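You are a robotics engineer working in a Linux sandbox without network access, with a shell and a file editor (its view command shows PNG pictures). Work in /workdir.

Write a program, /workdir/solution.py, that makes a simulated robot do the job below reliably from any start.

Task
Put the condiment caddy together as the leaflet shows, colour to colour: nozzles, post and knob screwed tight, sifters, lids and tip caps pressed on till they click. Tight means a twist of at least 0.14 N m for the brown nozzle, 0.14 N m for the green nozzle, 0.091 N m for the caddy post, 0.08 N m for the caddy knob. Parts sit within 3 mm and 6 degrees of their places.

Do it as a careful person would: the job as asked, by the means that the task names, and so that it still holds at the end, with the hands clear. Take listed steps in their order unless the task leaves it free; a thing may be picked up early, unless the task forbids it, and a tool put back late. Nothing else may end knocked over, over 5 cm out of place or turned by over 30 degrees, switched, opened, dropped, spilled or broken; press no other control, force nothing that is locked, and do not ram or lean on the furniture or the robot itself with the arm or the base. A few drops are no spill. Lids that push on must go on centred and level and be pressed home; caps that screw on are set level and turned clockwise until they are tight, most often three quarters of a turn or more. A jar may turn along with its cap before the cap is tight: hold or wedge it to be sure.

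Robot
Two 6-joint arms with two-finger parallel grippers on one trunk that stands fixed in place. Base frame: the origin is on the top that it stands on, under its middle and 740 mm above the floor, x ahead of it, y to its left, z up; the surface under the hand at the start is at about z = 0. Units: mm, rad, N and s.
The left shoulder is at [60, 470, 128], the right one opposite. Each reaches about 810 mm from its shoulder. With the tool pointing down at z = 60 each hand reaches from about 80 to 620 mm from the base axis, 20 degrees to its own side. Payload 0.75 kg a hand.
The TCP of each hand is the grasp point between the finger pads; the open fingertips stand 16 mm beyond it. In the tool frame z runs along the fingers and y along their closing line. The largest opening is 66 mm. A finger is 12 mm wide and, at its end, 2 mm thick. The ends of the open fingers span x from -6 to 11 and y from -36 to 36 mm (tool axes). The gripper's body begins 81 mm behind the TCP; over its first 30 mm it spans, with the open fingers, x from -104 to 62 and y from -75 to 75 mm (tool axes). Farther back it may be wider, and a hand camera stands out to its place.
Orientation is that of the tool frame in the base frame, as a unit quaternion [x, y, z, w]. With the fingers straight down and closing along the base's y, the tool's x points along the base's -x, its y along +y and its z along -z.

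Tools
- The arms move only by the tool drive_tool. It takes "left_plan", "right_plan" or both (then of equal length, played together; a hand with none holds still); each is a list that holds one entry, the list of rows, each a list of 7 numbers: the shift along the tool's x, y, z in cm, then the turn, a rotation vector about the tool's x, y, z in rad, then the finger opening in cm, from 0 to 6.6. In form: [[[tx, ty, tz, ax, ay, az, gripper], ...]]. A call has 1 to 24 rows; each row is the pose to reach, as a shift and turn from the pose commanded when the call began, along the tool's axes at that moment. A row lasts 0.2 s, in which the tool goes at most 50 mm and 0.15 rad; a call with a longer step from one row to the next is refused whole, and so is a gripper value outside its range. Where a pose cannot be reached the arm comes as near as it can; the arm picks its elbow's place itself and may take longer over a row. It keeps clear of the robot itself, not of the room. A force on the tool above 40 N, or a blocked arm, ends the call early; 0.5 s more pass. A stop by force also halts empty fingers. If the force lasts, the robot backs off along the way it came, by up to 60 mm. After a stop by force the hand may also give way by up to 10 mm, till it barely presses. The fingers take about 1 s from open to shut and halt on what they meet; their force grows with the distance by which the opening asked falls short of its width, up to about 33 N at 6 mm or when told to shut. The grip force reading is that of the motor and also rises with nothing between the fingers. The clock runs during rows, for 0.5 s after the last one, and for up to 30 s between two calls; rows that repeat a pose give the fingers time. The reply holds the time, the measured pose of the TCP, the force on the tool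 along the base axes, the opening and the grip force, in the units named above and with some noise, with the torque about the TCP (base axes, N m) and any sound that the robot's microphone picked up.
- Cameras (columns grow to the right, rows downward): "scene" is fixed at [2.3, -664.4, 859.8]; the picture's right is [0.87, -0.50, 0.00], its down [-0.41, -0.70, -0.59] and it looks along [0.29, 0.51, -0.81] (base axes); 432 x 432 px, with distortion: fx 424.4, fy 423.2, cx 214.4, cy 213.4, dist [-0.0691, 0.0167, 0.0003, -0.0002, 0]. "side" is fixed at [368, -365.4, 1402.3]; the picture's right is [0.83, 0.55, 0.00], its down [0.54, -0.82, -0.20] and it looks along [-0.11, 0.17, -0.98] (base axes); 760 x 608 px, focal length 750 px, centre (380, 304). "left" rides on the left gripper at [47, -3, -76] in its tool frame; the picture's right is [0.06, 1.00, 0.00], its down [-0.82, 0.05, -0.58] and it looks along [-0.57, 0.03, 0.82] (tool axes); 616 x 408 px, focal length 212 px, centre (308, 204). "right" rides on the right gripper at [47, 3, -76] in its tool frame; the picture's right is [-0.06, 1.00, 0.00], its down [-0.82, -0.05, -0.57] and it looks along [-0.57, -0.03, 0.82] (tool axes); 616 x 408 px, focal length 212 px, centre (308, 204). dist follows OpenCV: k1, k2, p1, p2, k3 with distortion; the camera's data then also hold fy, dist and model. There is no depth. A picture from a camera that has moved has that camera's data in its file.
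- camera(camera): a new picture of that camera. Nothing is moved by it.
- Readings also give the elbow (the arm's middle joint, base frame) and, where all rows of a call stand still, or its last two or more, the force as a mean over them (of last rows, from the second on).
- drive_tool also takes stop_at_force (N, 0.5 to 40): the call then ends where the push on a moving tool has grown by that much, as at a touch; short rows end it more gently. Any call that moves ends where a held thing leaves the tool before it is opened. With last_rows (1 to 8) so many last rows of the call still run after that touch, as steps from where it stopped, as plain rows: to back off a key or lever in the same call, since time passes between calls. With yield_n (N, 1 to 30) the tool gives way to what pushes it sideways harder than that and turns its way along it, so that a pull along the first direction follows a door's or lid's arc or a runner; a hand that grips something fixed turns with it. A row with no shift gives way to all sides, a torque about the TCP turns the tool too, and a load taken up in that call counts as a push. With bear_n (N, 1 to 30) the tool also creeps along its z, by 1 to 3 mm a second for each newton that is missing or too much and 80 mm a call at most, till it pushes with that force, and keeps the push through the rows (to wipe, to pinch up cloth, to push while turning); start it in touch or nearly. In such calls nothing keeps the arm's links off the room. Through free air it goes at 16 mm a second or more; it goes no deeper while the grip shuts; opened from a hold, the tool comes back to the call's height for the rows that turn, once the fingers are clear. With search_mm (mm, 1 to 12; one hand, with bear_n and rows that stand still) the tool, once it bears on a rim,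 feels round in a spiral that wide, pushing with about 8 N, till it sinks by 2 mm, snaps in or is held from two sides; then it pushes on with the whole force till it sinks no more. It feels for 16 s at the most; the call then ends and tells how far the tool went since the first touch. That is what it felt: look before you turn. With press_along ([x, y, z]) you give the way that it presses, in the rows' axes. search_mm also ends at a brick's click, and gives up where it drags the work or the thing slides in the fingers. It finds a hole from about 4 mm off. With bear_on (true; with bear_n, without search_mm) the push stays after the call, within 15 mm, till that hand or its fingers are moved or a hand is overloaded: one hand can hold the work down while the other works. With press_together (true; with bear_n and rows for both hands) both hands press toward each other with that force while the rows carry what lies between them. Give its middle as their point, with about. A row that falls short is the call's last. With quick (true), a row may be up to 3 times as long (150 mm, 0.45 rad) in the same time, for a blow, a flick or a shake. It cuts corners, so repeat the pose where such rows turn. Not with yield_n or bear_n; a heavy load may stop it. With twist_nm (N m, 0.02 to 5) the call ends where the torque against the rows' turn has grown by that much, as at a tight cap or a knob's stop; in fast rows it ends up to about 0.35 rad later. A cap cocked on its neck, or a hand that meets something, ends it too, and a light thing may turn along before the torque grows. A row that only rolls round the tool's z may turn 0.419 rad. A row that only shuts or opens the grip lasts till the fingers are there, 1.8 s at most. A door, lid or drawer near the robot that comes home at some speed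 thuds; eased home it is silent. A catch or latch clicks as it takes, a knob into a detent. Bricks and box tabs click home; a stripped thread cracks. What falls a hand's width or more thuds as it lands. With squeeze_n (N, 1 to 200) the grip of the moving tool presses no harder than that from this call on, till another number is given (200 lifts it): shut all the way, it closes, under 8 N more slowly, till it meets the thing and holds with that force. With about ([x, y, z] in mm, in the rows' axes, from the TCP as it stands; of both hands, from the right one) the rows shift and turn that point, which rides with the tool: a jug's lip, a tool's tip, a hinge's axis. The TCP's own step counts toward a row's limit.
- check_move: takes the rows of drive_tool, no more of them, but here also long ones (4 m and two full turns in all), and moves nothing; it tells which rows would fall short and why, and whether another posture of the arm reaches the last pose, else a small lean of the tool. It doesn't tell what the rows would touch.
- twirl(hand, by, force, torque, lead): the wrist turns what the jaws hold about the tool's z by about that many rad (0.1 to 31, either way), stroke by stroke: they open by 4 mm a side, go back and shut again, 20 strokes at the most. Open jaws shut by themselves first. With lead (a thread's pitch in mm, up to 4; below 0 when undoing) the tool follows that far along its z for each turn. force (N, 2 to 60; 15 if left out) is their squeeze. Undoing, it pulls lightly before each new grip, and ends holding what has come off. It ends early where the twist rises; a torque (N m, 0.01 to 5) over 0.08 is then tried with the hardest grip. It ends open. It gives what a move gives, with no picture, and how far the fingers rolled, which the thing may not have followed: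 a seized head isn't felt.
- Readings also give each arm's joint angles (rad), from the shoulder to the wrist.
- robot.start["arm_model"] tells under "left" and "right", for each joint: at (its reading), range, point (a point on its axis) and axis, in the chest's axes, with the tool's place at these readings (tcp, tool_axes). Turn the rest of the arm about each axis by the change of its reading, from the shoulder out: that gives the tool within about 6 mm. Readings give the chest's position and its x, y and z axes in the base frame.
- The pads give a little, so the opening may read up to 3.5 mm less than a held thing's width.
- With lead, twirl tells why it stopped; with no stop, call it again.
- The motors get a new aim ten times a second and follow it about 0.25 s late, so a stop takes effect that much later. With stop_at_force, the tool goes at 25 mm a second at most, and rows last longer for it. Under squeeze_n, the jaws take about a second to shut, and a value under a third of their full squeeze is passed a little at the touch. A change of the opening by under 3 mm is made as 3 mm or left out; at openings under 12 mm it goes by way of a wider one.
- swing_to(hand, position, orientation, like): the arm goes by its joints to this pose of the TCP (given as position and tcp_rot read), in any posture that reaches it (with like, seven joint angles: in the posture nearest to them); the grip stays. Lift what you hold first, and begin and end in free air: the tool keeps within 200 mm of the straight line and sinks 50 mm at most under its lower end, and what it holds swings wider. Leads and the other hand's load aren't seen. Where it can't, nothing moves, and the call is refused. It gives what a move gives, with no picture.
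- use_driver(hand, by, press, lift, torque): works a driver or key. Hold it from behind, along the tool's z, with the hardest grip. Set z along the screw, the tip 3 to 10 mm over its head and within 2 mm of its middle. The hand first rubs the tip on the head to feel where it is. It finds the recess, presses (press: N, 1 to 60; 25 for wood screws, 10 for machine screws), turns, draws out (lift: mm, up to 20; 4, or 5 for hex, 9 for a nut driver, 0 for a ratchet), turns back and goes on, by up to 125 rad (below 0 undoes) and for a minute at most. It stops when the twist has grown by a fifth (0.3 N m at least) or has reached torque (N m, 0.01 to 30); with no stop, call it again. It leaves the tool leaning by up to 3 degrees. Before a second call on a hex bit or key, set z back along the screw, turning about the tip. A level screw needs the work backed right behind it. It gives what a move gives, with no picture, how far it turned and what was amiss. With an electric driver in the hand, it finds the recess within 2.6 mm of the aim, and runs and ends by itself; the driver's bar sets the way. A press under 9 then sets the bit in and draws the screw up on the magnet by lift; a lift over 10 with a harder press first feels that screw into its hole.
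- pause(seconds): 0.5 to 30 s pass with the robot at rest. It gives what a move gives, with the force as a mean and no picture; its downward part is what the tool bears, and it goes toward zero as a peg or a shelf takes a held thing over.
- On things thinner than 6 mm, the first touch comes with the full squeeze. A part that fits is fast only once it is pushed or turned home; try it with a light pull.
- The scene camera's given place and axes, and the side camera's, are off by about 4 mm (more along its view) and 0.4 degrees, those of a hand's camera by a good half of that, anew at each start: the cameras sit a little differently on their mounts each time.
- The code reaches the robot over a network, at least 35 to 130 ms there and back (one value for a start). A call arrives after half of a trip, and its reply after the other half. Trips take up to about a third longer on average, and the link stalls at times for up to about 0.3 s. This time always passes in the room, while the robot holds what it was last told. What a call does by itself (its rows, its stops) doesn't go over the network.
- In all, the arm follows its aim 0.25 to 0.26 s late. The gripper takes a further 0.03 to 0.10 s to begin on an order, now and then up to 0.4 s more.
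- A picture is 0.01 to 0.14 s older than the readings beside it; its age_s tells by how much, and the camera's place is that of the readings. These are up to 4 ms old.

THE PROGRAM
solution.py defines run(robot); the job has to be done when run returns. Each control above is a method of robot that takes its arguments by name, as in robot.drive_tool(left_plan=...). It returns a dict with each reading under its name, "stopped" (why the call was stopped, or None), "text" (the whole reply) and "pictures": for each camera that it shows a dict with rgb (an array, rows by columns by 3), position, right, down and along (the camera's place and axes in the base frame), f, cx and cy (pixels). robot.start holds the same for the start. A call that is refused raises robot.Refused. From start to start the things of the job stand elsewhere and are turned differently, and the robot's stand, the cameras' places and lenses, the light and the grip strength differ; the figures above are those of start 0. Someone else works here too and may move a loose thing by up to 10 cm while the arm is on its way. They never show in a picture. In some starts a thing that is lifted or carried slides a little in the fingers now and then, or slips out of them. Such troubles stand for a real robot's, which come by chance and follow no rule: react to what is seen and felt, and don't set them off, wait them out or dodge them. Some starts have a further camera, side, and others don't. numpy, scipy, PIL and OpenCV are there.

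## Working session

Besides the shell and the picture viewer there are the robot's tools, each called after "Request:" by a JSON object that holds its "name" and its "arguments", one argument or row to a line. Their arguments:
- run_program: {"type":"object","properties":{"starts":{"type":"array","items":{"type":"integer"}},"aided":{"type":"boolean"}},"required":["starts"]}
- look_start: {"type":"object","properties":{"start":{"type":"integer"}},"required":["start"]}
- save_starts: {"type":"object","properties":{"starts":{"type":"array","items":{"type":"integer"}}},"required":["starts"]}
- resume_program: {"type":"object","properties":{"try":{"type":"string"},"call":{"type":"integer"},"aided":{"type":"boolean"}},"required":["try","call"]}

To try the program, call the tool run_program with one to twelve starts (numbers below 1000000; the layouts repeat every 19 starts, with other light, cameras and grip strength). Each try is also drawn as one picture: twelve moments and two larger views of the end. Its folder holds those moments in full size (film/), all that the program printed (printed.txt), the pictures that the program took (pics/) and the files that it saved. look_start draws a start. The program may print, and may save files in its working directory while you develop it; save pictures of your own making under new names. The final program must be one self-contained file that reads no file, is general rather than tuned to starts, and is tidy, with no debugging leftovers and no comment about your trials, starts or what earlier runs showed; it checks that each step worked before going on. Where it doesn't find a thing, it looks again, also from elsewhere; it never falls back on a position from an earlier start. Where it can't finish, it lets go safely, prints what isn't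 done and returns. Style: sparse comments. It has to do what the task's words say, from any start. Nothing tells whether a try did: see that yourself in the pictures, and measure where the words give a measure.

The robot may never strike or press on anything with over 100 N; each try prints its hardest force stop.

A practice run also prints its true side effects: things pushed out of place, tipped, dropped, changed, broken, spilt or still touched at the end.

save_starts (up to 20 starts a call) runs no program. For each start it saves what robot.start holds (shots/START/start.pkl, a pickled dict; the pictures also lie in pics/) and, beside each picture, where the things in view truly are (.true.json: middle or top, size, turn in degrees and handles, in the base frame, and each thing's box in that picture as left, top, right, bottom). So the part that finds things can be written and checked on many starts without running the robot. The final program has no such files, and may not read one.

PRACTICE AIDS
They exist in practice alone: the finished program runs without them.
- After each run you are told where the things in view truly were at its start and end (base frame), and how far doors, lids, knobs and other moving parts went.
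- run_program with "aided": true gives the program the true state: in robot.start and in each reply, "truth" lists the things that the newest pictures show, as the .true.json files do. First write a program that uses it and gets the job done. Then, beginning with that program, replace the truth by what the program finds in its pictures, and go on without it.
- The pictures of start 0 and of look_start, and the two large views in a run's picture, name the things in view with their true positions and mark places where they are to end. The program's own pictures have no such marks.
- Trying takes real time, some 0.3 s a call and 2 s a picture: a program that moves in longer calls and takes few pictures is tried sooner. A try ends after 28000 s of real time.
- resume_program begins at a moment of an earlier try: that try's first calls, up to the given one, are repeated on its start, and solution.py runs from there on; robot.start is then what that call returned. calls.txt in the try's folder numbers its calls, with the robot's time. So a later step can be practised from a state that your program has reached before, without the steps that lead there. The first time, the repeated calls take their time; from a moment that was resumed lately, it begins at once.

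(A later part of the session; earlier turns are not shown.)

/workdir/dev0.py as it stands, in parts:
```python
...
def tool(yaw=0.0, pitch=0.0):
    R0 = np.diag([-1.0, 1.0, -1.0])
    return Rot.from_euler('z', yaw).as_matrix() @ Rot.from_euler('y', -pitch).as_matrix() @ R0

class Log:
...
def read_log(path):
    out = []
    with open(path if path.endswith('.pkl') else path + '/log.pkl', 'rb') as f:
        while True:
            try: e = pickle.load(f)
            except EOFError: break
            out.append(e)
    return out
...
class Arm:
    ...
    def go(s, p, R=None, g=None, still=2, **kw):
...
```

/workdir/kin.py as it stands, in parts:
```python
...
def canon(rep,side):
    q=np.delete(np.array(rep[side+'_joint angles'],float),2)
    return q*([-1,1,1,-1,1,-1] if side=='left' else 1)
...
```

View /workdir/v/a.png

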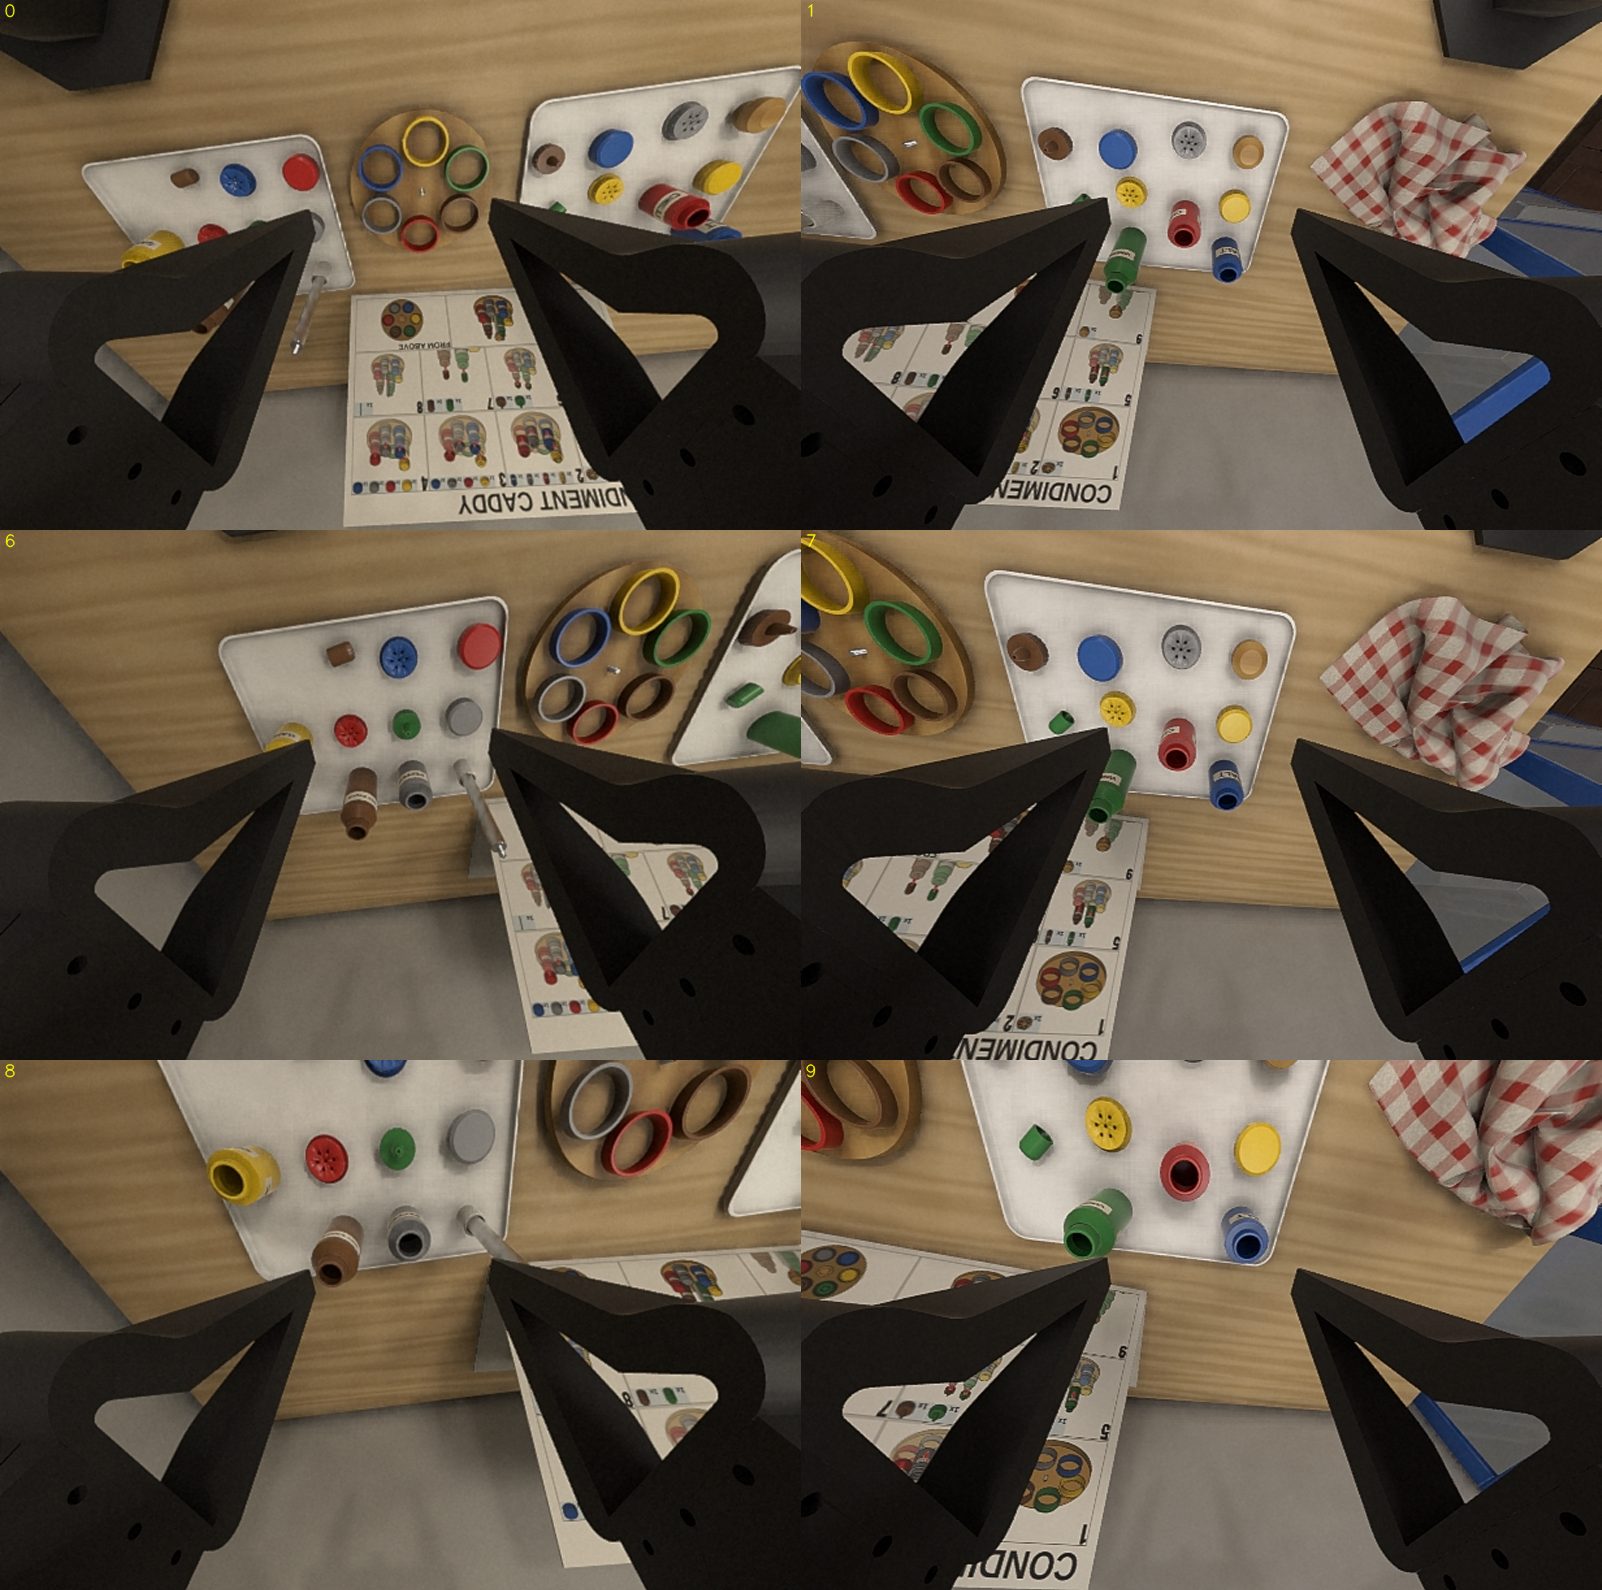

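```bash
cd /workdir && cat > t9.py <<'E'
import numpy as np, kin
from dev0 import *
np.set_printoptions(suppress=True,precision=2,linewidth=200)
def ik(p,R,q,side):
    q=q.copy()
    for i in range(20):
        p0,R0,A,P=kin.fk(q,side)
        J=np.r_[np.cross(A,p0-P).T,A.T*200]
        e=np.r_[p-p0,Rot.from_matrix(R@R0.T).as_rotvec()*200]
        q+=np.linalg.solve(J.T@J+np.eye(6)*1,J.T@e)
    return q
import sys
L=read_log(sys.argv[1])
for side in ('right','left'):
    s=L[0][2]; p=np.array(s[side+'_position'],float); R=Rot.from_quat(s[side+'_tcp_rot']).as_matrix(); q0=kin.canon(s,side); qc0=q0
    n=0
    for name,kw,rep in L[1:]:
        if name=='drive_tool' and side+'_plan' in kw:
            r=np.array(kw[side+'_plan'][0][-1]); p=p+R@r[:3]*10; R=R@Rot.from_rotvec(r[3:6]).as_matrix()
            q=kin.canon(rep,side); qc=ik(p,R,q,side)
            print(side[0],'move',((qc-qc0)*1000).round(),'lag mrad',((q-qc)*1000).round(1),'F',rep[side+'_force'],rep[side+'_wrist_torque'])
            qc0=qc; n+=1
            if n>22: break
print(L[1][2]['text'])
E
python3 t9.py runs/004_start0; python3 t9.py runs/005_start9 | head -12
```

```text
r move [ 137. -398.  695.   68. -316.  608.] lag mrad [-2.7  2.5 -0.1 -3.6 -2.3 -9.2] F [2.2, 4.0, 1.7] [-0.08, -0.03, 0.07]
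r move [ -467.     3.   -41.   -74.     2. -1375.] lag mrad [ 0.6 -5.4 10.5  6.   1.3  0.8] F [-2.1, -1.1, -2.0] [0.04, -0.03, -0.04]
r move [ 654.  319. -463.    6.  180.  198.] lag mrad [ 4.9 -8.3 13.6 -6.7 -7.  -0.3] F [-0.1, -3.6, -2.2] [0.06, 0.02, 0.06]
r move [-499. -795.  762.  -19.  -31.  -37.] lag mrad [ 0.6  2.2 -5.5  5.4 -5.1  0.6] F [1.9, 1.5, 1.6] [0.02, -0.06, -0.02]
r move [-582.  351. -274.  -45.  -73.  570.] lag mrad [ -8.8  -5.1  15.9  22.5  -2.2 -20.9] F [-3.1, 0.7, -1.6] [0.03, 0.02, 0.08]
r move [ 215. -305.  239.  101.  137.  289.] lag mrad [-17.3  -2.3  -0.7  11.   -6.7 -21.1] F [2.2, -0.3, 0.4] [-0.04, -0.03, 0.06]
r move [-321.  322. -246.  -31.  -79. -674.] lag mrad [ -6.5 -10.2  21.   18.8  -4.3  -7.9] F [-2.4, 0.2, -2.3] [0.05, 0.01, -0.05]
r move [ 475. -271.  290.   -3.   37. -414.] lag mrad [-17.   -2.1   0.2   7.9  -5.9  -5.4] F [2.0, 0.0, 0.6] [0.02, -0.06, 0.01]
r move [  266.   897. -1084.   -13.   139.  -457.] lag mrad [ -8.9 -10.7  14.3   3.6  -5.5   3.5] F [-3.4, -4.4, -2.6] [0.03, -0.03, -0.07]
r move [ -98. -485.  682.   11. -209.  667.] lag mrad [ -2.4   9.9  -9.6   2.8   4.  -16.6] F [2.6, 2.6, 1.0] [-0.05, 0.05, 0.06]
r move [-559. -174.  123.   -9.  -27. -172.] lag mrad [-10.1   9.2  -4.5  13.9   1.1 -11.9] F [2.7, 1.4, 1.6] [-0.03, 0.07, -0.03]
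r move [  -6. -205.  164.   -6.  129. -756.] lag mrad [-14.7   3.3   0.8  15.3  -5.9  -8.5] F [2.3, 0.2, 1.9] [-0.01, -0.03, -0.04]
r move [ 138. -223.  147.   31.   50. -453.] lag mrad [-24.4  -3.3   1.8  11.9 -12.2 -19.1] F [1.5, 1.2, 1.2] [-0.04, -0.04, -0.04]
r move [-33. -17.  99. -68. -43.  80.] lag mrad [-21.8  -2.3   0.9  18.5  -5.9 -30.9] F [1.6, 0.4, 1.4] [-0.01, 0.08, 0.07]
r move [ 483.  266. -219.  117. -143.  239.] lag mrad [ -5.3 -13.   15.4  -1.1  -2.9  -9.8] F [-0.9, -1.4, -0.8] [-0.04, 0.04, 0.04]
r move [  267.   953. -1081.   -60.   228.   990.] lag mrad [ -4.8  -5.8  10.2   0.1  -4.1 -10.2] F [-4.3, -4.8, -2.3] [0.01, -0.04, 0.06]
r move [  10. -831. 1007.   -3. -229. -402.] lag mrad [-1.6 -1.3 -0.2 -1.9 -7.4  4. ] F [2.4, 1.9, 2.0] [0.04, -0.03, -0.04]
r move [ 144.  582. -733.    5.  144. -131.] lag mrad [ -0.1 -12.9  15.6  -6.9  -1.8   7.8] F [-0.9, -4.7, -2.5] [0.06, 0.0, -0.04]
r move [-346. -620.  752.   -8.  -88.  375.] lag mrad [  2.4  -2.3  -2.1   2.3  -6.  -11.7] F [1.7, 1.9, 1.3] [0.04, -0.08, 0.06]
r move [-417.   92.   -2.   51. -146. -973.] lag mrad [ -4.1 -12.2  18.3   9.6   0.3  -3.8] F [-3.2, 0.5, -1.7] [0.01, 0.05, -0.01]
r move [ 445.  514. -695.  -42.  296. 1059.] lag mrad [-4.4 -9.2 10.8  0.2 -2.8 -6.6] F [-2.8, -2.8, -1.5] [0.05, -0.01, 0.05]
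r move [ 145. -554.  643.  -23.  -74. -266.] lag mrad [-13.    0.2  -0.5   1.1  -4.7  -4.3] F [2.2, 1.4, 1.4] [-0.01, -0.01, -0.06]
r move [-150.  376. -407.   79.    7.  910.] lag mrad [ 3.2 -8.4 10.6 -0.8  0.1 -8.5] F [-2.8, -2.7, -2.2] [0.0, -0.08, 0.05]
l move [ 544. -747.  634.    2.   91.  537.] lag mrad [ -1.   -2.2   1.1 -10.   -5.5  -3. ] F [1.5, -1.0, 1.1] [0.03, -0.05, 0.02]
l move [-0.  0. -0. -0.  0. -0.] lag mrad [ -1.   -2.2   3.1 -10.   -5.5  -3. ] F [0.8, -0.9, 0.9] [-0.03, -0.06, 0.03]
l move [ 0. -0.  0.  0. -0.  0.] lag mrad [  4.   -6.2   6.1 -12.   -7.5  -1. ] F [1.1, -0.9, 2.0] [0.05, -0.02, 0.03]
l move [-0. -0.  0.  0.  0. -0.] lag mrad [  4.   -6.2   6.1 -12.   -5.5  -1. ] F [0.0, -1.0, -0.1] [0.0, -0.04, 0.0]
l move [-0.  0. -0. -0.  0. -0.] lag mrad [  4.   -6.2   6.1 -12.   -4.5  -1. ] F [0.1, 0.4, -0.7] [0.03, -0.01, -0.02]
l move [0. 0. 0. 0. 0. 0.] lag mrad [  4.   -7.2   6.1 -14.   -7.5  -1. ] F [2.9, -1.0, 1.3] [0.04, 0.02, 0.03]
l move [-0. -0.  0.  0.  0.  0.] lag mrad [  6.   -7.2   8.1 -14.   -5.5  -0. ] F [0.0, -0.7, -0.5] [-0.02, -0.05, 0.08]
l move [ 0. -0.  0.  0. -0.  0.] lag mrad [  4.   -7.2   8.1 -10.   -5.5  -0. ] F [1.0, -0.6, 0.3] [0.04, 0.07, 0.03]
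l move [0. 0. 0. 0. 0. 0.] lag mrad [  4.   -7.2   8.1 -14.   -5.5  -0. ] F [0.9, -0.9, 1.3] [0.01, 0.05, 0.02]
l move [ -794.   791.  -742.   -25.   -48. -1174.] lag mrad [ -0.2 -13.1  16.9   4.   -4.5   5.4] F [-1.8, 3.7, -1.3] [-0.06, -0.03, -0.05]
l move [  64.  -61.  139.   82. -133.  718.] lag mrad [-4.7 12.9 -4.8  4.1  4.7 -9.9] F [2.1, -4.1, 1.2] [0.03, 0.02, 0.04]
l move [   -6.   -25.    86.   -90.   -19. -1099.] lag mrad [-0.8 11.5 -4.2  4.6  0.5  2.5] F [2.6, -3.4, 0.9] [0.07, 0.03, -0.03]
l move [-103.  153. -216.  -13.  134. 1257.] lag mrad [  2.2  -7.6   9.8   5.1  -4.  -11.1] F [-1.0, 4.0, -1.2] [-0.06, 0.02, 0.04]
l move [151. -14.  16.  37. -39. 302.] lag mrad [-1.4  5.6  1.2  4.8  2.4 -3.4] F [-0.4, -1.7, 0.2] [0.01, 0.05, 0.05]
l move [ -80. -108.  118.  -10.   -5. -253.] lag mrad [-0.1 11.8 -5.6  6.1  1.9  3.6] F [2.3, -3.5, 1.2] [0.04, 0.01, -0.02]
l move [  -43.  -128.    73.   -24.    15. -1291.] lag mrad [ 0.2 14.4 -4.1  8.8  1.   1.8] F [2.0, -2.8, 0.9] [-0.03, -0.02, -0.04]
l move [ 190.  247. -203.   78.  -29.  300.] lag mrad [-1.7 -5.5  5.   1.7  2.  -5.1] F [-2.1, 4.1, -1.6] [-0.06, 0.0, 0.06]
l move [ -61.  -64.  -13.  -27.   60. 1077.] lag mrad [ 4.  14.9  6.   0.8  0.7 -5.5] F [1.0, -1.7, -1.6] [0.04, -0.01, 0.04]
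l move [ -46. -179.  210.  -18.   22.  290.] lag mrad [-1.2 14.3 -7.4  8.6  1.4 -9. ] F [2.1, -3.1, 0.5] [-0.03, -0.01, 0.02]
l move [ 286.  346. -485.  -22.  152. -318.] lag mrad [ 0.8 -3.4  1.8  0.3  4.9  5.6] F [-3.8, 3.5, -2.7] [0.0, -0.05, -0.04]
l move [-378.    8.   48.  104. -171. -293.] lag mrad [-1.8 -5.5  5.6  2.8  3.3  4.8] F [-1.5, 5.8, -1.8] [0.05, 0.03, -0.05]
l move [ 371.   22.  -96.  -71.  149. 1200.] lag mrad [-0.5 -1.9  1.7 -0.6  3.3 -8.1] F [-3.1, 4.7, -2.0] [-0.01, -0.06, 0.04]
l move [ -256.  -103.   255.    63.  -157. -1992.] lag mrad [ 2.7 15.5 -5.3 -1.1 -2.8  8.6] F [2.3, -2.8, 0.3] [-0.05, -0.04, -0.06]
t: 2.6
left_position: [250.1, 397.8, 259.8]
left_tcp_rot: [-0.001, 1.0, -0.006, 0.002]
left_force: [1.5, -1.0, 1.1]
left_mean force: [1.18, -1.16, 1.29]
left_wrist_torque: [0.03, -0.05, 0.02]
left_gripper_width: 66.0
left_gripper_force: 0.1
left_joint angles: [0.354, -0.513, 0.0, 1.946, 0.01, 1.702, 0.356]
left_elbow: [-29.0, 503.2, 419.0]
right_position: [327.8, -127.2, 244.6]
right_tcp_rot: [-0.005, 1.0, -0.007, -0.008]
right_force: [1.1, 0.7, 0.4]
right_mean force: [0.52, 1.15, 0.36]
right_wrist_torque: [-0.07, -0.02, 0.0]
right_gripper_width: 66.0
right_gripper_force: 0.0
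right_joint angles: [0.906, 0.29, 0.0, 1.129, 0.003, 1.745, 0.895]
right_elbow: [148.1, -358.1, 399.0]
left joints allow a turn about the tool's z of: [3.316, -2.618]
chest position: [0.1, 0.0, 127.9]
chest axes: [[1.0, 0.0, 0.0], [0.0, 1.0, 0.0], [0.0, 0.0, 1.0]]
r move [ 120. -259.   80.   -0.  158.  127.] lag mrad [-3.3  9.7 -3.8  0.  -2.5 -6.3] F [1.7, 2.8, 1.6] [0.04, 0.01, 0.04]
r move [ -173.    95.    53.     0.  -148. -1073.] lag mrad [  3.1 -10.4  -4.2   2.    0.9   4.1] F [0.1, 0.8, 0.8] [-0.03, -0.01, -0.07]
r move [ -748.  -308.   271.    -0.    37. -1148.] lag mrad [-12.    2.5   8.6  17.   -5.8  -5. ] F [2.6, 0.5, 1.0] [-0.02, 0.01, -0.02]
r move [ 255. -188.  159.    0.   29. 1555.] lag mrad [-11.9  -3.1   5.4  10.   -6.9 -11.9] F [2.2, 0.7, 0.5] [0.05, -0.01, 0.03]
r move [-118.  359. -301.   -0.  -58. -118.] lag mrad [ -5.9 -10.7  16.2  10.   -2.1  -3.9] F [-2.0, -0.8, -2.1] [-0.03, -0.04, -0.04]
r move [  45. -175.  179.   -0.   -5. 1145.] lag mrad [-17.8   0.9   1.1  16.   -4.6 -17.8] F [3.4, -0.1, 2.0] [-0.01, 0.02, 0.06]
l move [-106. -345.  201.   -0.  120. -111.] lag mrad [ 3.3  2.7  0.2  0.  -5.5  6.3] F [2.2, -3.1, 2.8] [-0.03, -0.03, -0.05]
l move [ 173.   95.   53.   -0. -148. 1073.] lag mrad [-6.1 -9.4 -8.2 -2.   0.9 -9.1] F [-0.3, -0.2, 1.7] [0.0, 0.01, 0.07]
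l move [147. -31. -28.   0.  59. 547.] lag mrad [-0.7  4.8 17.1 -5.  -5.6 -4.7] F [0.3, -1.2, -1.3] [0.01, -0.05, 0.07]
l move [ -238.   -40.    48.    -0.    -8. -1538.] lag mrad [ 4.4  2.9 -0.1  0.   0.6 10.4] F [1.1, -0.1, 0.3] [-0.03, -0.03, -0.05]
l move [ 216.  278. -334.    0.   56.  216.] lag mrad [ -1.5 -10.5  17.1  -2.   -6.1  -5.5] F [-2.7, 2.6, -3.1] [-0.01, -0.05, 0.05]
l move [  -92.  -148.   205.    -0.   -57. -1192.] lag mrad [ 5.   5.6  4.  -2.  -9.2  8. ] F [3.9, -3.6, 1.3] [0.02, -0.02, -0.04]
```

```bash
cd /workdir && cat > solution.py <<'E'
import sys; sys.path.insert(0,'/workdir')
from dev0 import *
import dev0
dev0.print = lambda *a: None
def run(robot):
    robot = Log(robot)
    R = Arm(robot, 'right')
    p=np.array([300,-150,200.])
    R.go(p,tool())
    for k in range(3): R.go(p,still=0)
    robot.pause(seconds=3)
    for ax in range(3):
        for st in [1]*8+[-1]*14+[1]*6:
            p[ax]+=st; R.go(p,still=0)
        robot.pause(seconds=3)
    for ax in range(3):
        for st in [1]*5+[-1]*8+[1]*3:
            R.go(p,Rot.from_rotvec(np.eye(3)[ax]*st*.005).as_matrix()@R.R,still=0)
    R.go([170,-130,200]); R.go([170,-130,50],g=0)
    for k in range(3): R.go([170,-130,50])
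    def rows(r,**kw):
        rep=robot.drive_tool(right_plan=[r],**kw)
        print(kw,[l for l in rep['text'].split('\n') if not l.startswith(('left','chest','right_j','right_el','right j'))],flush=True)
    rows([[0,0,.25*k,0,0,0,0] for k in range(1,21)],stop_at_force=6)
    rows([[0,0,0,0,0,0,0]]*3)
    rows([[0,0,-2,0,0,0,0]]*3)
    rows([[0,0,0,0,0,0,0]]*15,bear_n=10)
    rows([[0,0,0,0,0,0,0]]*3)
    rows([[0,0,0,0,0,0,0]]*15,bear_n=25)
    rows([[0,0,0,0,0,0,0]]*3)
    rows([[0,0,-2,0,0,0,0]]*3)
    rows([[0,0,0,0,0,0,0]]*15,bear_n=15,bear_on=True)
    rows([[0,0,-2,0,0,0,0]]*3)
    rows([[0,0,0,0,0,0,0]]*3,bear_n=15,search_mm=3)
    rows([[0,0,-2,0,0,0,0]]*3)
E
```

```text
(no output)
```

Request:
{"name": "run_program", "arguments": {
  "starts": [0]
}}

```text
start 0: the program ran to its end; ended at 168 s after 157 calls; force stops 0; side effects: none; picture: runs/006_start0/film.png
truly, at the start (base frame, mm): condiment caddy middle [364.0, -138.0, 16.0], turned -100.0 degrees; blue salt shaker middle [424.0, 240.0, 38.0], turned -102.0 degrees; grey pepper shaker middle [424.0, -380.0, 38.0], turned -78.0 degrees; brown soy sauce cruet middle [424.0, -450.0, 59.0], turned -114.0 degrees; red chilli shaker middle [415.0, 171.0, 38.0], turned -122.0 degrees; yellow garlic shaker middle [350.0, -520.0, 38.0], turned -78.0 degrees; green vinegar cruet middle [380.0, 89.0, 59.0], turned 111.0 degrees; blue sifter middle [284.0, -396.0, 11.0], turned 34.0 degrees; blue shaker lid middle [265.0, 101.0, 14.0], turned -26.0 degrees; grey sifter middle [276.0, 170.0, 11.0], turned 90.0 degrees; grey shaker lid middle [346.0, -293.0, 14.0], turned 167.0 degrees; brown nozzle middle [276.0, 30.0, 22.0], turned 90.0 degrees; brown tip cap middle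 [276.0, -450.0, 17.0], turned 90.0 degrees; red sifter middle [350.0, -450.0, 11.0], turned 90.0 degrees; red shaker lid middle [267.0, -317.0, 14.0], turned 165.0 degrees; yellow sifter middle [360.0, 17.0, 11.0], turned 141.0 degrees
truly, at the end (base frame, mm): condiment caddy middle [364.0, -138.0, 16.0], turned -100.0 degrees; blue salt shaker middle [424.0, 240.0, 38.0], turned -102.0 degrees; grey pepper shaker middle [424.0, -380.0, 38.0], turned -78.0 degrees; brown soy sauce cruet middle [424.0, -450.0, 59.0], turned -114.0 degrees; red chilli shaker middle [415.0, 171.0, 38.0], turned -122.0 degrees; yellow garlic shaker middle [350.0, -520.0, 38.0], turned -78.0 degrees; green vinegar cruet middle [380.0, 89.0, 59.0], turned 111.0 degrees; blue sifter middle [284.0, -396.0, 11.0], turned 34.0 degrees; blue shaker lid middle [265.0, 101.0, 14.0], turned -26.0 degrees; grey sifter middle [276.0, 170.0, 11.0], turned 90.0 degrees; grey shaker lid middle [346.0, -293.0, 14.0], turned 167.0 degrees; brown nozzle middle [276.0, 30.0, 22.0], turned 90.0 degrees; brown tip cap middle [276.0, -450.0, 17.0], turned 90.0 degrees; red sifter middle [350.0, -450.0, 11.0], turned 90.0 degrees; red shaker lid middle [267.0, -317.0, 14.0], turned 165.0 degrees; yellow sifter middle [360.0, 17.0, 11.0], turned 141.0 degrees
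 'right_wrist_torque: [-0.1, 0.15, 0.04]', 'right_gripper_width: 0.0', 'right_gripper_force: 24.0']
{} ['t: 137.8', 'right_position: [172.4, -127.8, 15.7]', 'right_tcp_rot: [-0.003, 1.0, 0.006, 0.007]', 'right_force: [-0.6, -0.9, 12.0]', 'right_mean force: [-0.32, -1.95, 12.91]', 'right_wrist_torque: [-0.11, 0.18, 0.06]', 'right_gripper_width: 0.0', 'right_gripper_force: 23.7']
{'bear_n': 25} ['t: 141.3', 'right_position: [172.4, -127.8, 15.7]', 'right_tcp_rot: [-0.003, 1.0, 0.006, 0.007]', 'right_force: [-2.7, -6.9, 23.7]', 'right_mean force: [-2.79, -7.93, 25.42]', 'right_wrist_torque: [-0.23, 0.33, 0.06]', 'right_gripper_width: 0.0', 'right_gripper_force: 24.1']
{} ['t: 142.5', 'right_position: [172.4, -127.8, 15.7]', 'right_tcp_rot: [-0.003, 1.0, 0.007, 0.007]', 'right_force: [-2.7, -7.3, 24.1]', 'right_mean force: [-2.35, -7.43, 23.74]', 'right_wrist_torque: [-0.24, 0.31, 0.09]', 'right_gripper_width: 0.0', 'right_gripper_force: 23.6']
{} ['t: 143.7', 'right_position: [170.6, -133.8, 17.0]', 'right_tcp_rot: [-0.003, 1.0, -0.008, 0.003]', 'right_force: [0.2, 1.2, -2.4]', 'right_mean force: [0.11, 0.48, -1.35]', 'right_wrist_torque: [0.03, -0.02, -0.02]', 'right_gripper_width: 0.0', 'right_gripper_force: 23.7']
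{'bear_n': 15, 'bear_on': True} ['t: 147.2', 'right_position: [172.3, -128.7, 15.5]', 'right_tcp_rot: [-0.003, 1.0, 0.006, 0.007]', 'right_force: [-1.8, -4.6, 15.1]', 'right_mean force: [-1.43, -4.21, 14.76]', 'right_still pressing with: 15', 'right_wrist_torque: [-0.11, 0.16, 0.06]', 'right_gripper_width: 0.0', 'right_gripper_force: 23.0']
{} ['t: 148.4', 'right_position: [170.1, -135.6, 21.2]', 'right_tcp_rot: [-0.003, 1.0, -0.009, 0.002]', 'right_force: [0.8, -0.1, -1.9]', 'right_mean force: [-0.1, -0.26, -1.95]', 'right_wrist_torque: [0.05, 0.0, -0.02]', 'right_gripper_width: 0.0', 'right_gripper_force: 23.4']
{'bear_n': 15, 'search_mm': 3} ['t: 166.6', 'right_position: [172.5, -128.7, 15.8]', 'right_tcp_rot: [0.006, 1.0, 0.004, 0.004]', 'right_force: [-2.3, -4.9, 9.4]', 'right_mean force: [-0.44, -1.03, 8.8]', 'right_wrist_torque: [0.02, 0.13, 0.06]', 'right_gripper_width: 0.0', 'right_gripper_force: 23.8', 'the right tool went since the first touch: [0.2, -0.1, 0.0]']
{} ['t: 167.7', 'right_position: [171.6, -131.6, 26.3]', 'right_tcp_rot: [0.003, 1.0, -0.01, 0.0]', 'right_force: [0.3, 1.0, -1.9]', 'right_mean force: [-0.33, -0.5, -2.11]', 'right_wrist_torque: [-0.03, -0.01, -0.03]', 'right_gripper_width: 0.0', 'right_gripper_force: 23.7']
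```

```bash
cd /workdir && cat runs/006_start0/printed.txt | head -4; cat > t9.py <<'E'
import numpy as np, kin
from dev0 import *
np.set_printoptions(suppress=True,precision=2,linewidth=200)
def ik(p,R,q,side):
    q=q.copy()
    for i in range(20):
        p0,R0,A,P=kin.fk(q,side)
        J=np.r_[np.cross(A,p0-P).T,A.T*200]
        e=np.r_[p-p0,Rot.from_matrix(R@R0.T).as_rotvec()*200]
        q+=np.linalg.solve(J.T@J+np.eye(6)*1,J.T@e)
    return q
import sys
L=read_log(sys.argv[1])
side='right'
s=L[0][2]; p=np.array(s[side+'_position'],float); R=Rot.from_quat(s[side+'_tcp_rot']).as_matrix(); q0=kin.canon(s,side); qc0=q0
n=0
for name,kw,rep in L[1:144]:
    if name=='drive_tool' and side+'_plan' in kw:
        r=np.array(kw[side+'_plan'][0][-1]); p=p+R@r[:3]*10; R=R@Rot.from_rotvec(r[3:6]).as_matrix()
    pm=np.array(rep[side+'_position']); Rm=Rot.from_quat(rep[side+'_tcp_rot']).as_matrix()
    q=ik(pm,Rm,kin.canon(rep,side),side); qc=ik(p,R,q,side)
    if n==0: qb=q
    if n<92 or n%2: print(n,p.round(1),pm,'lag',((q-qc)*1000).round().astype(int),'q',((q-qb)*1000).round().astype(int))
    qc0=qc; n+=1
E
python3 t9.py runs/006_start0
```

```text
{'stop_at_force': 6} ['t: 130.7', 'right_position: [172.0, -129.9, 15.7]', 'right_tcp_rot: [-0.003, 1.0, 0.0, 0.005]', 'right_force: [0.5, -1.1, -0.1]', 'right_wrist_torque: [0.01, -0.02, 0.05]', 'right_gripper_width: 0.0', 'right_gripper_force: 23.6', "stopped in row 18 (right hand): the force on the tool changed by as much as was asked; the commanded pose now lies on the row's line, as far along as the tool got"]
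{} ['t: 131.9', 'right_position: [171.9, -129.9, 15.7]', 'right_tcp_rot: [-0.003, 1.0, 0.0, 0.005]', 'right_force: [0.4, -0.5, 0.3]', 'right_mean force: [0.08, -0.41, 0.14]', 'right_wrist_torque: [0.01, -0.01, 0.02]', 'right_gripper_width: 0.0', 'right_gripper_force: 23.3']
{} ['t: 133.0', 'right_position: [170.2, -134.5, 28.8]', 'right_tcp_rot: [-0.003, 1.0, -0.009, 0.002]', 'right_force: [-0.5, -0.6, -1.7]', 'right_mean force: [-0.36, -0.22, -1.79]', 'right_wrist_torque: [0.06, -0.02, 0.01]', 'right_gripper_width: 0.0', 'right_gripper_force: 23.5']
{'bear_n': 10} ['t: 136.6', 'right_position: [172.4, -127.8, 15.7]', 'right_tcp_rot: [-0.003, 1.0, 0.006, 0.007]', 'right_force: [-0.8, -1.4, 13.3]', 'right_mean force: [-0.53, -1.35, 8.21]', 'right_wrist_torque: [-0.1, 0.15, 0.04]', 'right_gripper_width: 0.0', 'right_gripper_force: 24.0']
0 [ 300. -150.  200.] [ 302.5 -149.6  197.2] lag [-5 11 -5  1  0 -7] q [0 0 0 0 0 0]
1 [ 300. -150.  200.] [ 302.4 -149.6  197.2] lag [-5 10 -5  1  0 -7] q [0 0 0 0 0 0]
2 [ 300. -150.  200.] [ 302.3 -149.7  197.2] lag [-5 10 -4  1  0 -7] q [ 0 -1  1  0  0  0]
3 [ 300. -150.  200.] [ 302.2 -149.7  197.2] lag [-4 10 -4  1  0 -6] q [ 0 -1  1  0  0  0]
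4 [ 300. -150.  200.] [ 302.2 -150.1  197.1] lag [-5  9 -2  1 -1 -7] q [ 0 -2  3  0 -1  0]
5 [ 301. -150.  200.] [ 302.2 -150.1  197.2] lag [-2  6  2 -1 -3 -4] q [ 1 -3  4 -2 -2  1]
6 [ 302. -150.  200.] [ 302.2 -150.2  197.2] lag [ 0  3  5 -1 -4 -2] q [ 0 -3  4 -2 -2  1]
7 [ 303. -150.  200.] [ 302.2 -150.2  197.3] lag [ 2  1  7 -1 -4  0] q [ 0 -3  4 -2 -2  1]
8 [ 304. -150.  200.] [ 302.2 -150.2  197.4] lag [ 4 -1 10 -1 -5  2] q [ 0 -3  3 -2 -2  1]
9 [ 305. -150.  200.] [ 302.6 -150.5  197.5] lag [ 4 -3 12 -1 -5  2] q [-1 -3  3 -2 -1 -1]
10 [ 306. -150.  200.] [ 302.9 -150.3  198.2] lag [ 5 -5 13  0 -5  5] q [-2 -3  1  0 -1  0]
11 [ 307. -150.  200.] [ 304.4 -151.1  198.4] lag [ 4 -7 15 -1 -6  4] q [-5 -3  0 -2 -1 -3]
12 [ 308. -150.  200.] [ 304.5 -151.1  198.6] lag [ 6 -9 17 -1 -6  6] q [-5 -3 -1 -2  0 -3]
13 [ 307. -150.  200.] [ 304.6 -151.   198.7] lag [ 3 -7 14  0 -7  3] q [-6 -4  0 -1 -2 -4]
14 [ 306. -150.  200.] [ 304.7 -151.   198.8] lag [ 1 -5 11  0 -6  1] q [-6 -3 -1 -1 -1 -4]
15 [ 305. -150.  200.] [ 304.7 -150.9  198.8] lag [-1 -3  8  0 -5 -1] q [-6 -3 -1 -1 -1 -4]
16 [ 304. -150.  200.] [ 304.7 -150.9  198.9] lag [-3 -1  5  0 -4 -3] q [-6 -3 -1 -1 -1 -4]
17 [ 303. -150.  200.] [ 304.7 -150.9  198.9] lag [-5  1  2  0 -3 -5] q [-6 -3 -1 -1 -1 -4]
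18 [ 302. -150.  200.] [ 304.5 -150.6  198.9] lag [-6  4 -1  0 -2 -6] q [-5 -3 -2 -1 -1 -3]
19 [ 301. -150.  200.] [ 303.9 -150.4  198.8] lag [-6  5 -3  0 -2 -8] q [-4 -3 -1 -1 -1 -4]
20 [ 300. -150.  200.] [ 302.3 -149.7  197.7] lag [-4  8 -3  0 -2 -6] q [ 0 -3  2  0 -2  0]
21 [ 299. -150.  200.] [ 302.2 -149.8  197.6] lag [-6  9 -5  0 -2 -8] q [ 0 -3  3  0 -3  1]
22 [ 298. -150.  200.] [ 300.8 -149.3  196.7] lag [-4 11 -4 -1 -3 -6] q [ 5 -3  6 -2 -4  5]
23 [ 297. -150.  200.] [ 300.4 -149.2  197. ] lag [-5 13 -7 -1 -1 -7] q [ 6 -4  6 -2 -3  6]
24 [ 296. -150.  200.] [ 298.7 -149.8  197.5] lag [-5  9 -4 -1 -1 -7] q [ 8 -9 11 -2 -3  8]
25 [ 295. -150.  200.] [ 298.3 -149.8  197.8] lag [-6 11 -7 -1  1 -8] q [  9 -10  11  -2  -3   9]
26 [ 294. -150.  200.] [ 297.  -149.5  197.3] lag [-5 11 -6 -1 -1 -7] q [ 12 -12  15  -2  -5  12]
27 [ 295. -150.  200.] [ 296.9 -149.7  197.5] lag [-3  8 -2 -1 -1 -5] q [ 12 -13  16  -2  -4  12]
28 [ 296. -150.  200.] [ 296.8 -149.7  197.6] lag [-1  6  0 -1 -2 -3] q [ 12 -13  16  -2  -4  12]
29 [ 297. -150.  200.] [ 296.8 -149.7  197.6] lag [ 1  4  3 -1 -2 -1] q [ 12 -13  16  -2  -4  12]
30 [ 298. -150.  200.] [ 296.8 -149.8  197.6] lag [ 3  2  6 -1 -3  1] q [ 12 -13  16  -2  -4  12]
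31 [ 299. -150.  200.] [ 296.7 -150.   197.8] lag [ 5 -1  9 -1 -3  3] q [ 12 -14  16  -2  -4  12]
32 [ 300. -150.  200.] [ 297.2 -150.3  197.9] lag [ 6 -3 11 -1 -4  6] q [ 10 -14  16  -2  -3  12]
33 [ 300. -150.  200.] [ 297.8 -150.7  198.3] lag [ 4 -5 12 -1 -6  4] q [  9 -15  17  -2  -6  11]
34 [ 300. -149.  200.] [ 297.9 -150.6  198.4] lag [ 2 -7 15 -1 -6  2] q [  9 -15  16  -2  -5  11]
35 [ 300. -148.  200.] [ 298.6 -150.1  199.8] lag [ 0 -9 13 -2 -5  1] q [  8 -14  11  -2  -3  10]
36 [ 300. -147.  200.] [ 298.8 -149.9  200. ] lag [ -2 -12  16   0  -7  -2] q [  8 -15  10  -1  -4  10]
37 [ 300. -146.  200.] [ 299.  -149.3  200.2] lag [ -3 -13  17   0  -7  -3] q [  8 -13   7  -1  -3  10]
38 [ 300. -145.  200.] [ 299.8 -148.1  200.1] lag [ -4 -11  14   0  -6  -4] q [ 8 -8  1 -1 -1 10]
39 [ 300. -144.  200.] [ 300.1 -147.7  200. ] lag [ -5 -12  16   0  -7  -5] q [ 8 -6 -1 -1 -1 10]
40 [ 300. -143.  200.] [ 300.2 -145.9  199.6] lag [-4 -9 14  0 -7 -6] q [11 -1 -7 -1 -1 11]
41 [ 300. -142.  200.] [ 299.8 -145.5  200.4] lag [ -5 -12  15   0  -6  -6] q [ 12  -1 -10  -1   2  12]
42 [ 300. -143.  200.] [ 299.8 -145.3  200.2] lag [-2 -8 10 -2 -3 -4] q [ 13   1 -11  -2   4  13]
43 [ 300. -144.  200.] [ 299.9 -145.2  200.2] lag [-1 -4  5 -2 -2 -3] q [ 13   1 -12  -2   4  13]
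44 [ 300. -145.  200.] [ 299.9 -145.1  200.2] lag [ 0 -2  3  0 -3 -2] q [ 12   1 -11  -1   2  13]
45 [ 300. -146.  200.] [ 300.  -145.   200.2] lag [ 2  1 -2  0 -2  0] q [ 12   1 -12  -1   2  12]
46 [ 300. -147.  200.] [ 299.7 -145.5  199.5] lag [ 4  3 -2 -2 -2  2] q [13  0 -8 -2  1 13]
47 [ 300. -148.  200.] [ 299.7 -145.6  199.4] lag [ 5  5 -5 -2 -1  3] q [13  0 -8 -2  1 13]
48 [ 300. -149.  200.] [ 299.5 -146.3  198.2] lag [ 6  8 -4 -1 -2  6] q [12  0 -3 -2 -1 14]
49 [ 300. -150.  200.] [ 299.6 -147.4  197.2] lag [ 5 10 -4 -1 -2  5] q [10 -1  1 -2 -1 12]
50 [ 300. -151.  200.] [ 299.8 -148.9  197.5] lag [ 4  9 -3 -1 -1  4] q [ 7 -4  5 -2 -2  9]
51 [ 300. -152.  200.] [ 299.4 -149.5  197.8] lag [ 5  9 -5 -1  0  5] q [ 7 -7  7 -2 -2  9]
52 [ 300. -153.  200.] [ 300.1 -150.6  197.9] lag [ 4 10 -6 -1  1  4] q [ 4 -9  9 -2 -2  6]
53 [ 300. -154.  200.] [ 299.5 -151.3  197.2] lag [ 5 10 -4 -1 -2  6] q [  4 -12  15  -2  -5   6]
54 [ 300. -155.  200.] [ 299.3 -152.3  197.7] lag [ 6  9 -5 -1  0  6] q [  3 -15  18  -2  -5   5]
55 [ 300. -156.  200.] [ 299.7 -153.5  197.2] lag [ 5 10 -3 -1 -2  5] q [  0 -17  23  -2  -7   3]
56 [ 300. -155.  200.] [ 299.7 -153.6  197.2] lag [ 3  7  0 -1 -3  3] q [  0 -17  23  -2  -7   2]
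57 [ 300. -154.  200.] [ 299.8 -153.6  197.3] lag [ 1  4  3 -1 -3  1] q [  0 -17  23  -2  -7   2]
58 [ 300. -153.  200.] [ 299.7 -153.7  197.3] lag [ 0  1  8 -1 -4  0] q [  0 -18  23  -2  -7   2]
59 [ 300. -152.  200.] [ 299.6 -153.8  197.5] lag [-2 -2 11 -1 -5 -1] q [  0 -18  23  -2  -6   2]
60 [ 300. -151.  200.] [ 299.9 -153.4  198.5] lag [-3 -5 12 -1 -5 -3] q [  0 -19  20  -2  -6   3]
61 [ 300. -150.  200.] [ 300.1 -153.2  199.2] lag [-4 -7 12 -1 -3 -4] q [  0 -18  17  -2  -3   2]
62 [ 300. -150.  200.] [ 300.2 -152.7  199.7] lag [-4 -8 11 -2 -5 -4] q [  1 -18  16  -2  -5   3]
63 [ 300. -150.  201.] [ 300.  -152.9  200.2] lag [-4 -7 11 -1 -3 -4] q [  1 -17  13  -2   0   3]
64 [ 300. -150.  202.] [ 299.9 -153.   200.4] lag [-4 -7 15 -1 -6 -4] q [  1 -18  13  -2   1   3]
65 [ 300. -150.  203.] [ 299.8 -153.2  201.5] lag [-4 -6 13 -1 -3 -4] q [  1 -17   8  -2   7   3]
66 [ 300. -150.  204.] [ 300.  -152.6  203.1] lag [-3 -6 11 -1 -3 -3] q [  1 -17   3  -2  10   4]
67 [ 300. -150.  205.] [ 299.8 -152.8  203.2] lag [-3 -6 13 -2 -5 -2] q [  2 -17   3  -3  12   4]
68 [ 300. -150.  206.] [ 299.8 -153.1  203.9] lag [-4 -6 14 -1 -4 -4] q [  1 -17   0  -2  15   3]
69 [ 300. -150.  207.] [ 299.7 -153.2  204.3] lag [-3 -5 16 -2 -5 -3] q [  2 -17  -2  -3  19   4]
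70 [ 300. -150.  208.] [ 299.6 -153.2  205.5] lag [-3 -5 15 -2 -4 -5] q [  2 -17  -5  -3  22   2]
71 [ 300. -150.  207.] [ 299.6 -153.1  205.7] lag [-3 -5 11 -2  0 -5] q [  2 -17  -6  -3  23   2]
72 [ 300. -150.  206.] [ 299.9 -152.7  205.8] lag [-3 -5  8 -2  1 -5] q [  2 -17  -6  -3  21   2]
73 [ 300. -150.  205.] [ 300.1 -152.4  205.5] lag [-4 -6  7  0  0 -6] q [  1 -18  -4  -1  16   1]
74 [ 300. -150.  204.] [ 300.5 -151.6  205.8] lag [-2 -6  2 -2  0 -4] q [  2 -18  -5  -3  13   2]
75 [ 300. -150.  203.] [ 300.7 -151.2  205.7] lag [-2 -7  0 -2  0 -4] q [  3 -18  -4  -3  10   3]
76 [ 300. -150.  202.] [ 301.1 -150.5  205.4] lag [-2 -5 -4 -1  1 -4] q [  2 -16  -6  -2   8   2]
77 [ 300. -150.  201.] [ 301.3 -150.2  204.9] lag [-2 -6 -5 -2  0 -4] q [  3 -17  -3  -2   3   3]
78 [ 300. -150.  200.] [ 301.4 -150.4  204. ] lag [-3 -6 -6  0  1 -5] q [  1 -16  -1  -1   2   1]
79 [ 300. -150.  199.] [ 301.3 -150.4  202.9] lag [-2 -7 -4 -2  0 -4] q [  2 -17   4  -2  -4   2]
80 [ 300. -150.  198.] [ 301.3 -150.3  201.9] lag [-3 -6 -5  0  1 -5] q [  2 -16   6  -1  -5   2]
81 [ 300. -150.  197.] [ 301.4 -150.2  201.7] lag [-2 -6 -7 -2  2 -4] q [  2 -16   7  -2  -7   3]
82 [ 300. -150.  196.] [ 301.2 -150.5  199.9] lag [-3 -7 -4  0  1 -5] q [  2 -16  13  -1 -12   2]
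83 [ 300. -150.  195.] [ 301.3 -150.3  199.7] lag [-2 -7 -7 -2  2 -4] q [  2 -16  13  -2 -14   3]
84 [ 300. -150.  194.] [ 301.1 -150.3  198.6] lag [-2 -7 -6 -2  2 -4] q [  3 -16  17  -2 -18   3]
85 [ 300. -150.  195.] [ 301.2 -150.4  198. ] lag [-2 -7 -1 -2 -4 -4] q [  3 -16  19  -2 -20   3]
86 [ 300. -150.  196.] [ 300.9 -150.7  197.9] lag [-2 -6  2 -1 -4 -4] q [  2 -16  19  -2 -17   3]
87 [ 300. -150.  197.] [ 300.6 -151.2  197.7] lag [-2 -8  8 -1 -9 -4] q [  2 -18  22  -2 -18   2]
88 [ 300. -150.  198.] [ 299.6 -152.   197.6] lag [-1 -7 11 -2 -5 -3] q [  3 -17  22  -2 -11   4]
89 [ 300. -150.  199.] [ 299.3 -152.3  198. ] lag [-1 -6 12 -1 -4 -3] q [  3 -17  20  -2  -7   3]
90 [ 300. -150.  200.] [ 299.4 -152.3  198.4] lag [-2 -6 13 -1 -6 -4] q [  3 -17  18  -2  -6   3]
91 [ 300. -150.  200.] [ 299.6 -151.9  198.9] lag [-1 -5 10 -1 -4 -3] q [  3 -15  15  -2  -3   3]
93 [ 300. -150.  200.] [ 300.  -150.5  199.3] lag [ 1 -1  4 -3 -2 -1] q [  2 -17  16   2 -12   2]
95 [ 300. -150.  200.] [ 299.6 -148.4  198.9] lag [ 3  6 -4  0  1  1] q [  2 -16  15  12 -18   1]
97 [ 300. -150.  200.] [ 299.5 -148.6  198.9] lag [ 3  5 -3  0  1  1] q [  2 -16  16  12 -19   1]
99 [ 300. -150.  200.] [ 299.7 -150.2  198.8] lag [-1 -1  6  3 -5 -3] q [  1 -17  18   8 -14   0]
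101 [ 300. -150.  200.] [ 299.5 -152.4  199.1] lag [-4 -8 13  3 -6 -6] q [  1 -18  18   2  -6   1]
103 [ 300. -150.  200.] [ 299.4 -153.3  200.2] lag [ -4 -11  14   1  -5  -8] q [  3 -16  12  -6   5   2]
105 [ 300. -150.  200.] [ 299.8 -152.8  200.5] lag [-4 -9 11  1 -3 -8] q [  3 -14   8  -6   7   2]
107 [ 300. -150.  200.] [ 300.  -151.7  200.9] lag [-1 -3  2 -4  4 -4] q [  4 -14   6  -5   4   2]
109 [ 300. -150.  200.] [ 298.3 -151.   200.7] lag [ 4 -7  7 -4 -1  0] q [  5 -13   6   3   7   3]
111 [ 300. -150.  200.] [ 297.5 -150.8  200.8] lag [  5 -10  11  -2  -5   1] q [  2 -13   5  13  10  -1]
113 [ 300. -150.  200.] [ 297.6 -150.7  201. ] lag [  5 -10  10  -2  -4   1] q [  2 -12   4  13  11  -1]
115 [ 300. -150.  200.] [ 298.4 -151.3  200.9] lag [ 0 -6  5  2  2 -4] q [  1 -13   5   9  10  -1]
117 [ 300. -150.  200.] [ 300.5 -151.2  200.7] lag [-4  0 -3  2  6 -8] q [  1 -10   2   1   7  -1]
119 [ 300. -150.  200.] [ 302.  -150.4  200.7] lag [ -6   3  -6   3   3 -12] q [  3 -12   4  -6  -4  -1]
121 [ 300. -150.  200.] [ 301.5 -149.7  199. ] lag [-3  4 -2  0 -2 -9] q [  6 -11   8  -9  -9   3]
123 [ 300. -150.  200.] [ 300.5 -150.7  199.1] lag [ 2 -2  5 -9 -5 -1] q [  7 -12  10 -10  -5   6]
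125 [ 300. -150.  200.] [ 299.1 -151.   199. ] lag [ 1  0  4 -2  3  5] q [  6 -11   9  -3   3   2]
127 [ 300. -150.  200.] [ 298.7 -150.5  199.1] lag [ 1 -1  4  2  1  1] q [  6 -12   9   1   1 -12]
129 [ 300. -150.  200.] [ 299.1 -150.7  199.3] lag [ 1 -1  3 -1  2  1] q [  6 -11   8  -2   2 -12]
131 [ 300. -150.  200.] [ 299.  -150.2  199.7] lag [ 1 -2  3  2  0 -9] q [  6 -12   8   1   0 -12]
133 [ 300. -150.  200.] [ 298.9 -150.1  199.7] lag [  1  -2   3   2   0 -11] q [  6 -12   8   1   0  -4]
135 [ 300. -150.  200.] [ 299.9 -150.1  199.5] lag [ 1 -1  3 -2 -3 -7] q [  6 -12   8  -2  -3  10]
137 [ 300. -150.  200.] [ 299.  -150.9  199.8] lag [ 1 -1  3 -1  3 -5] q [  6 -12   7  -2   3  12]
139 [ 300. -150.  200.] [ 299.4 -150.6  199.9] lag [ 1 -2  3 -1  1  5] q [  6 -12   7  -2   1  12]
141 [ 170. -130.   50.] [ 172.5 -128.1   55.8] lag [  1 -11  -7 -12   4   3] q [ 336    0  501  -13 -520  341]
```

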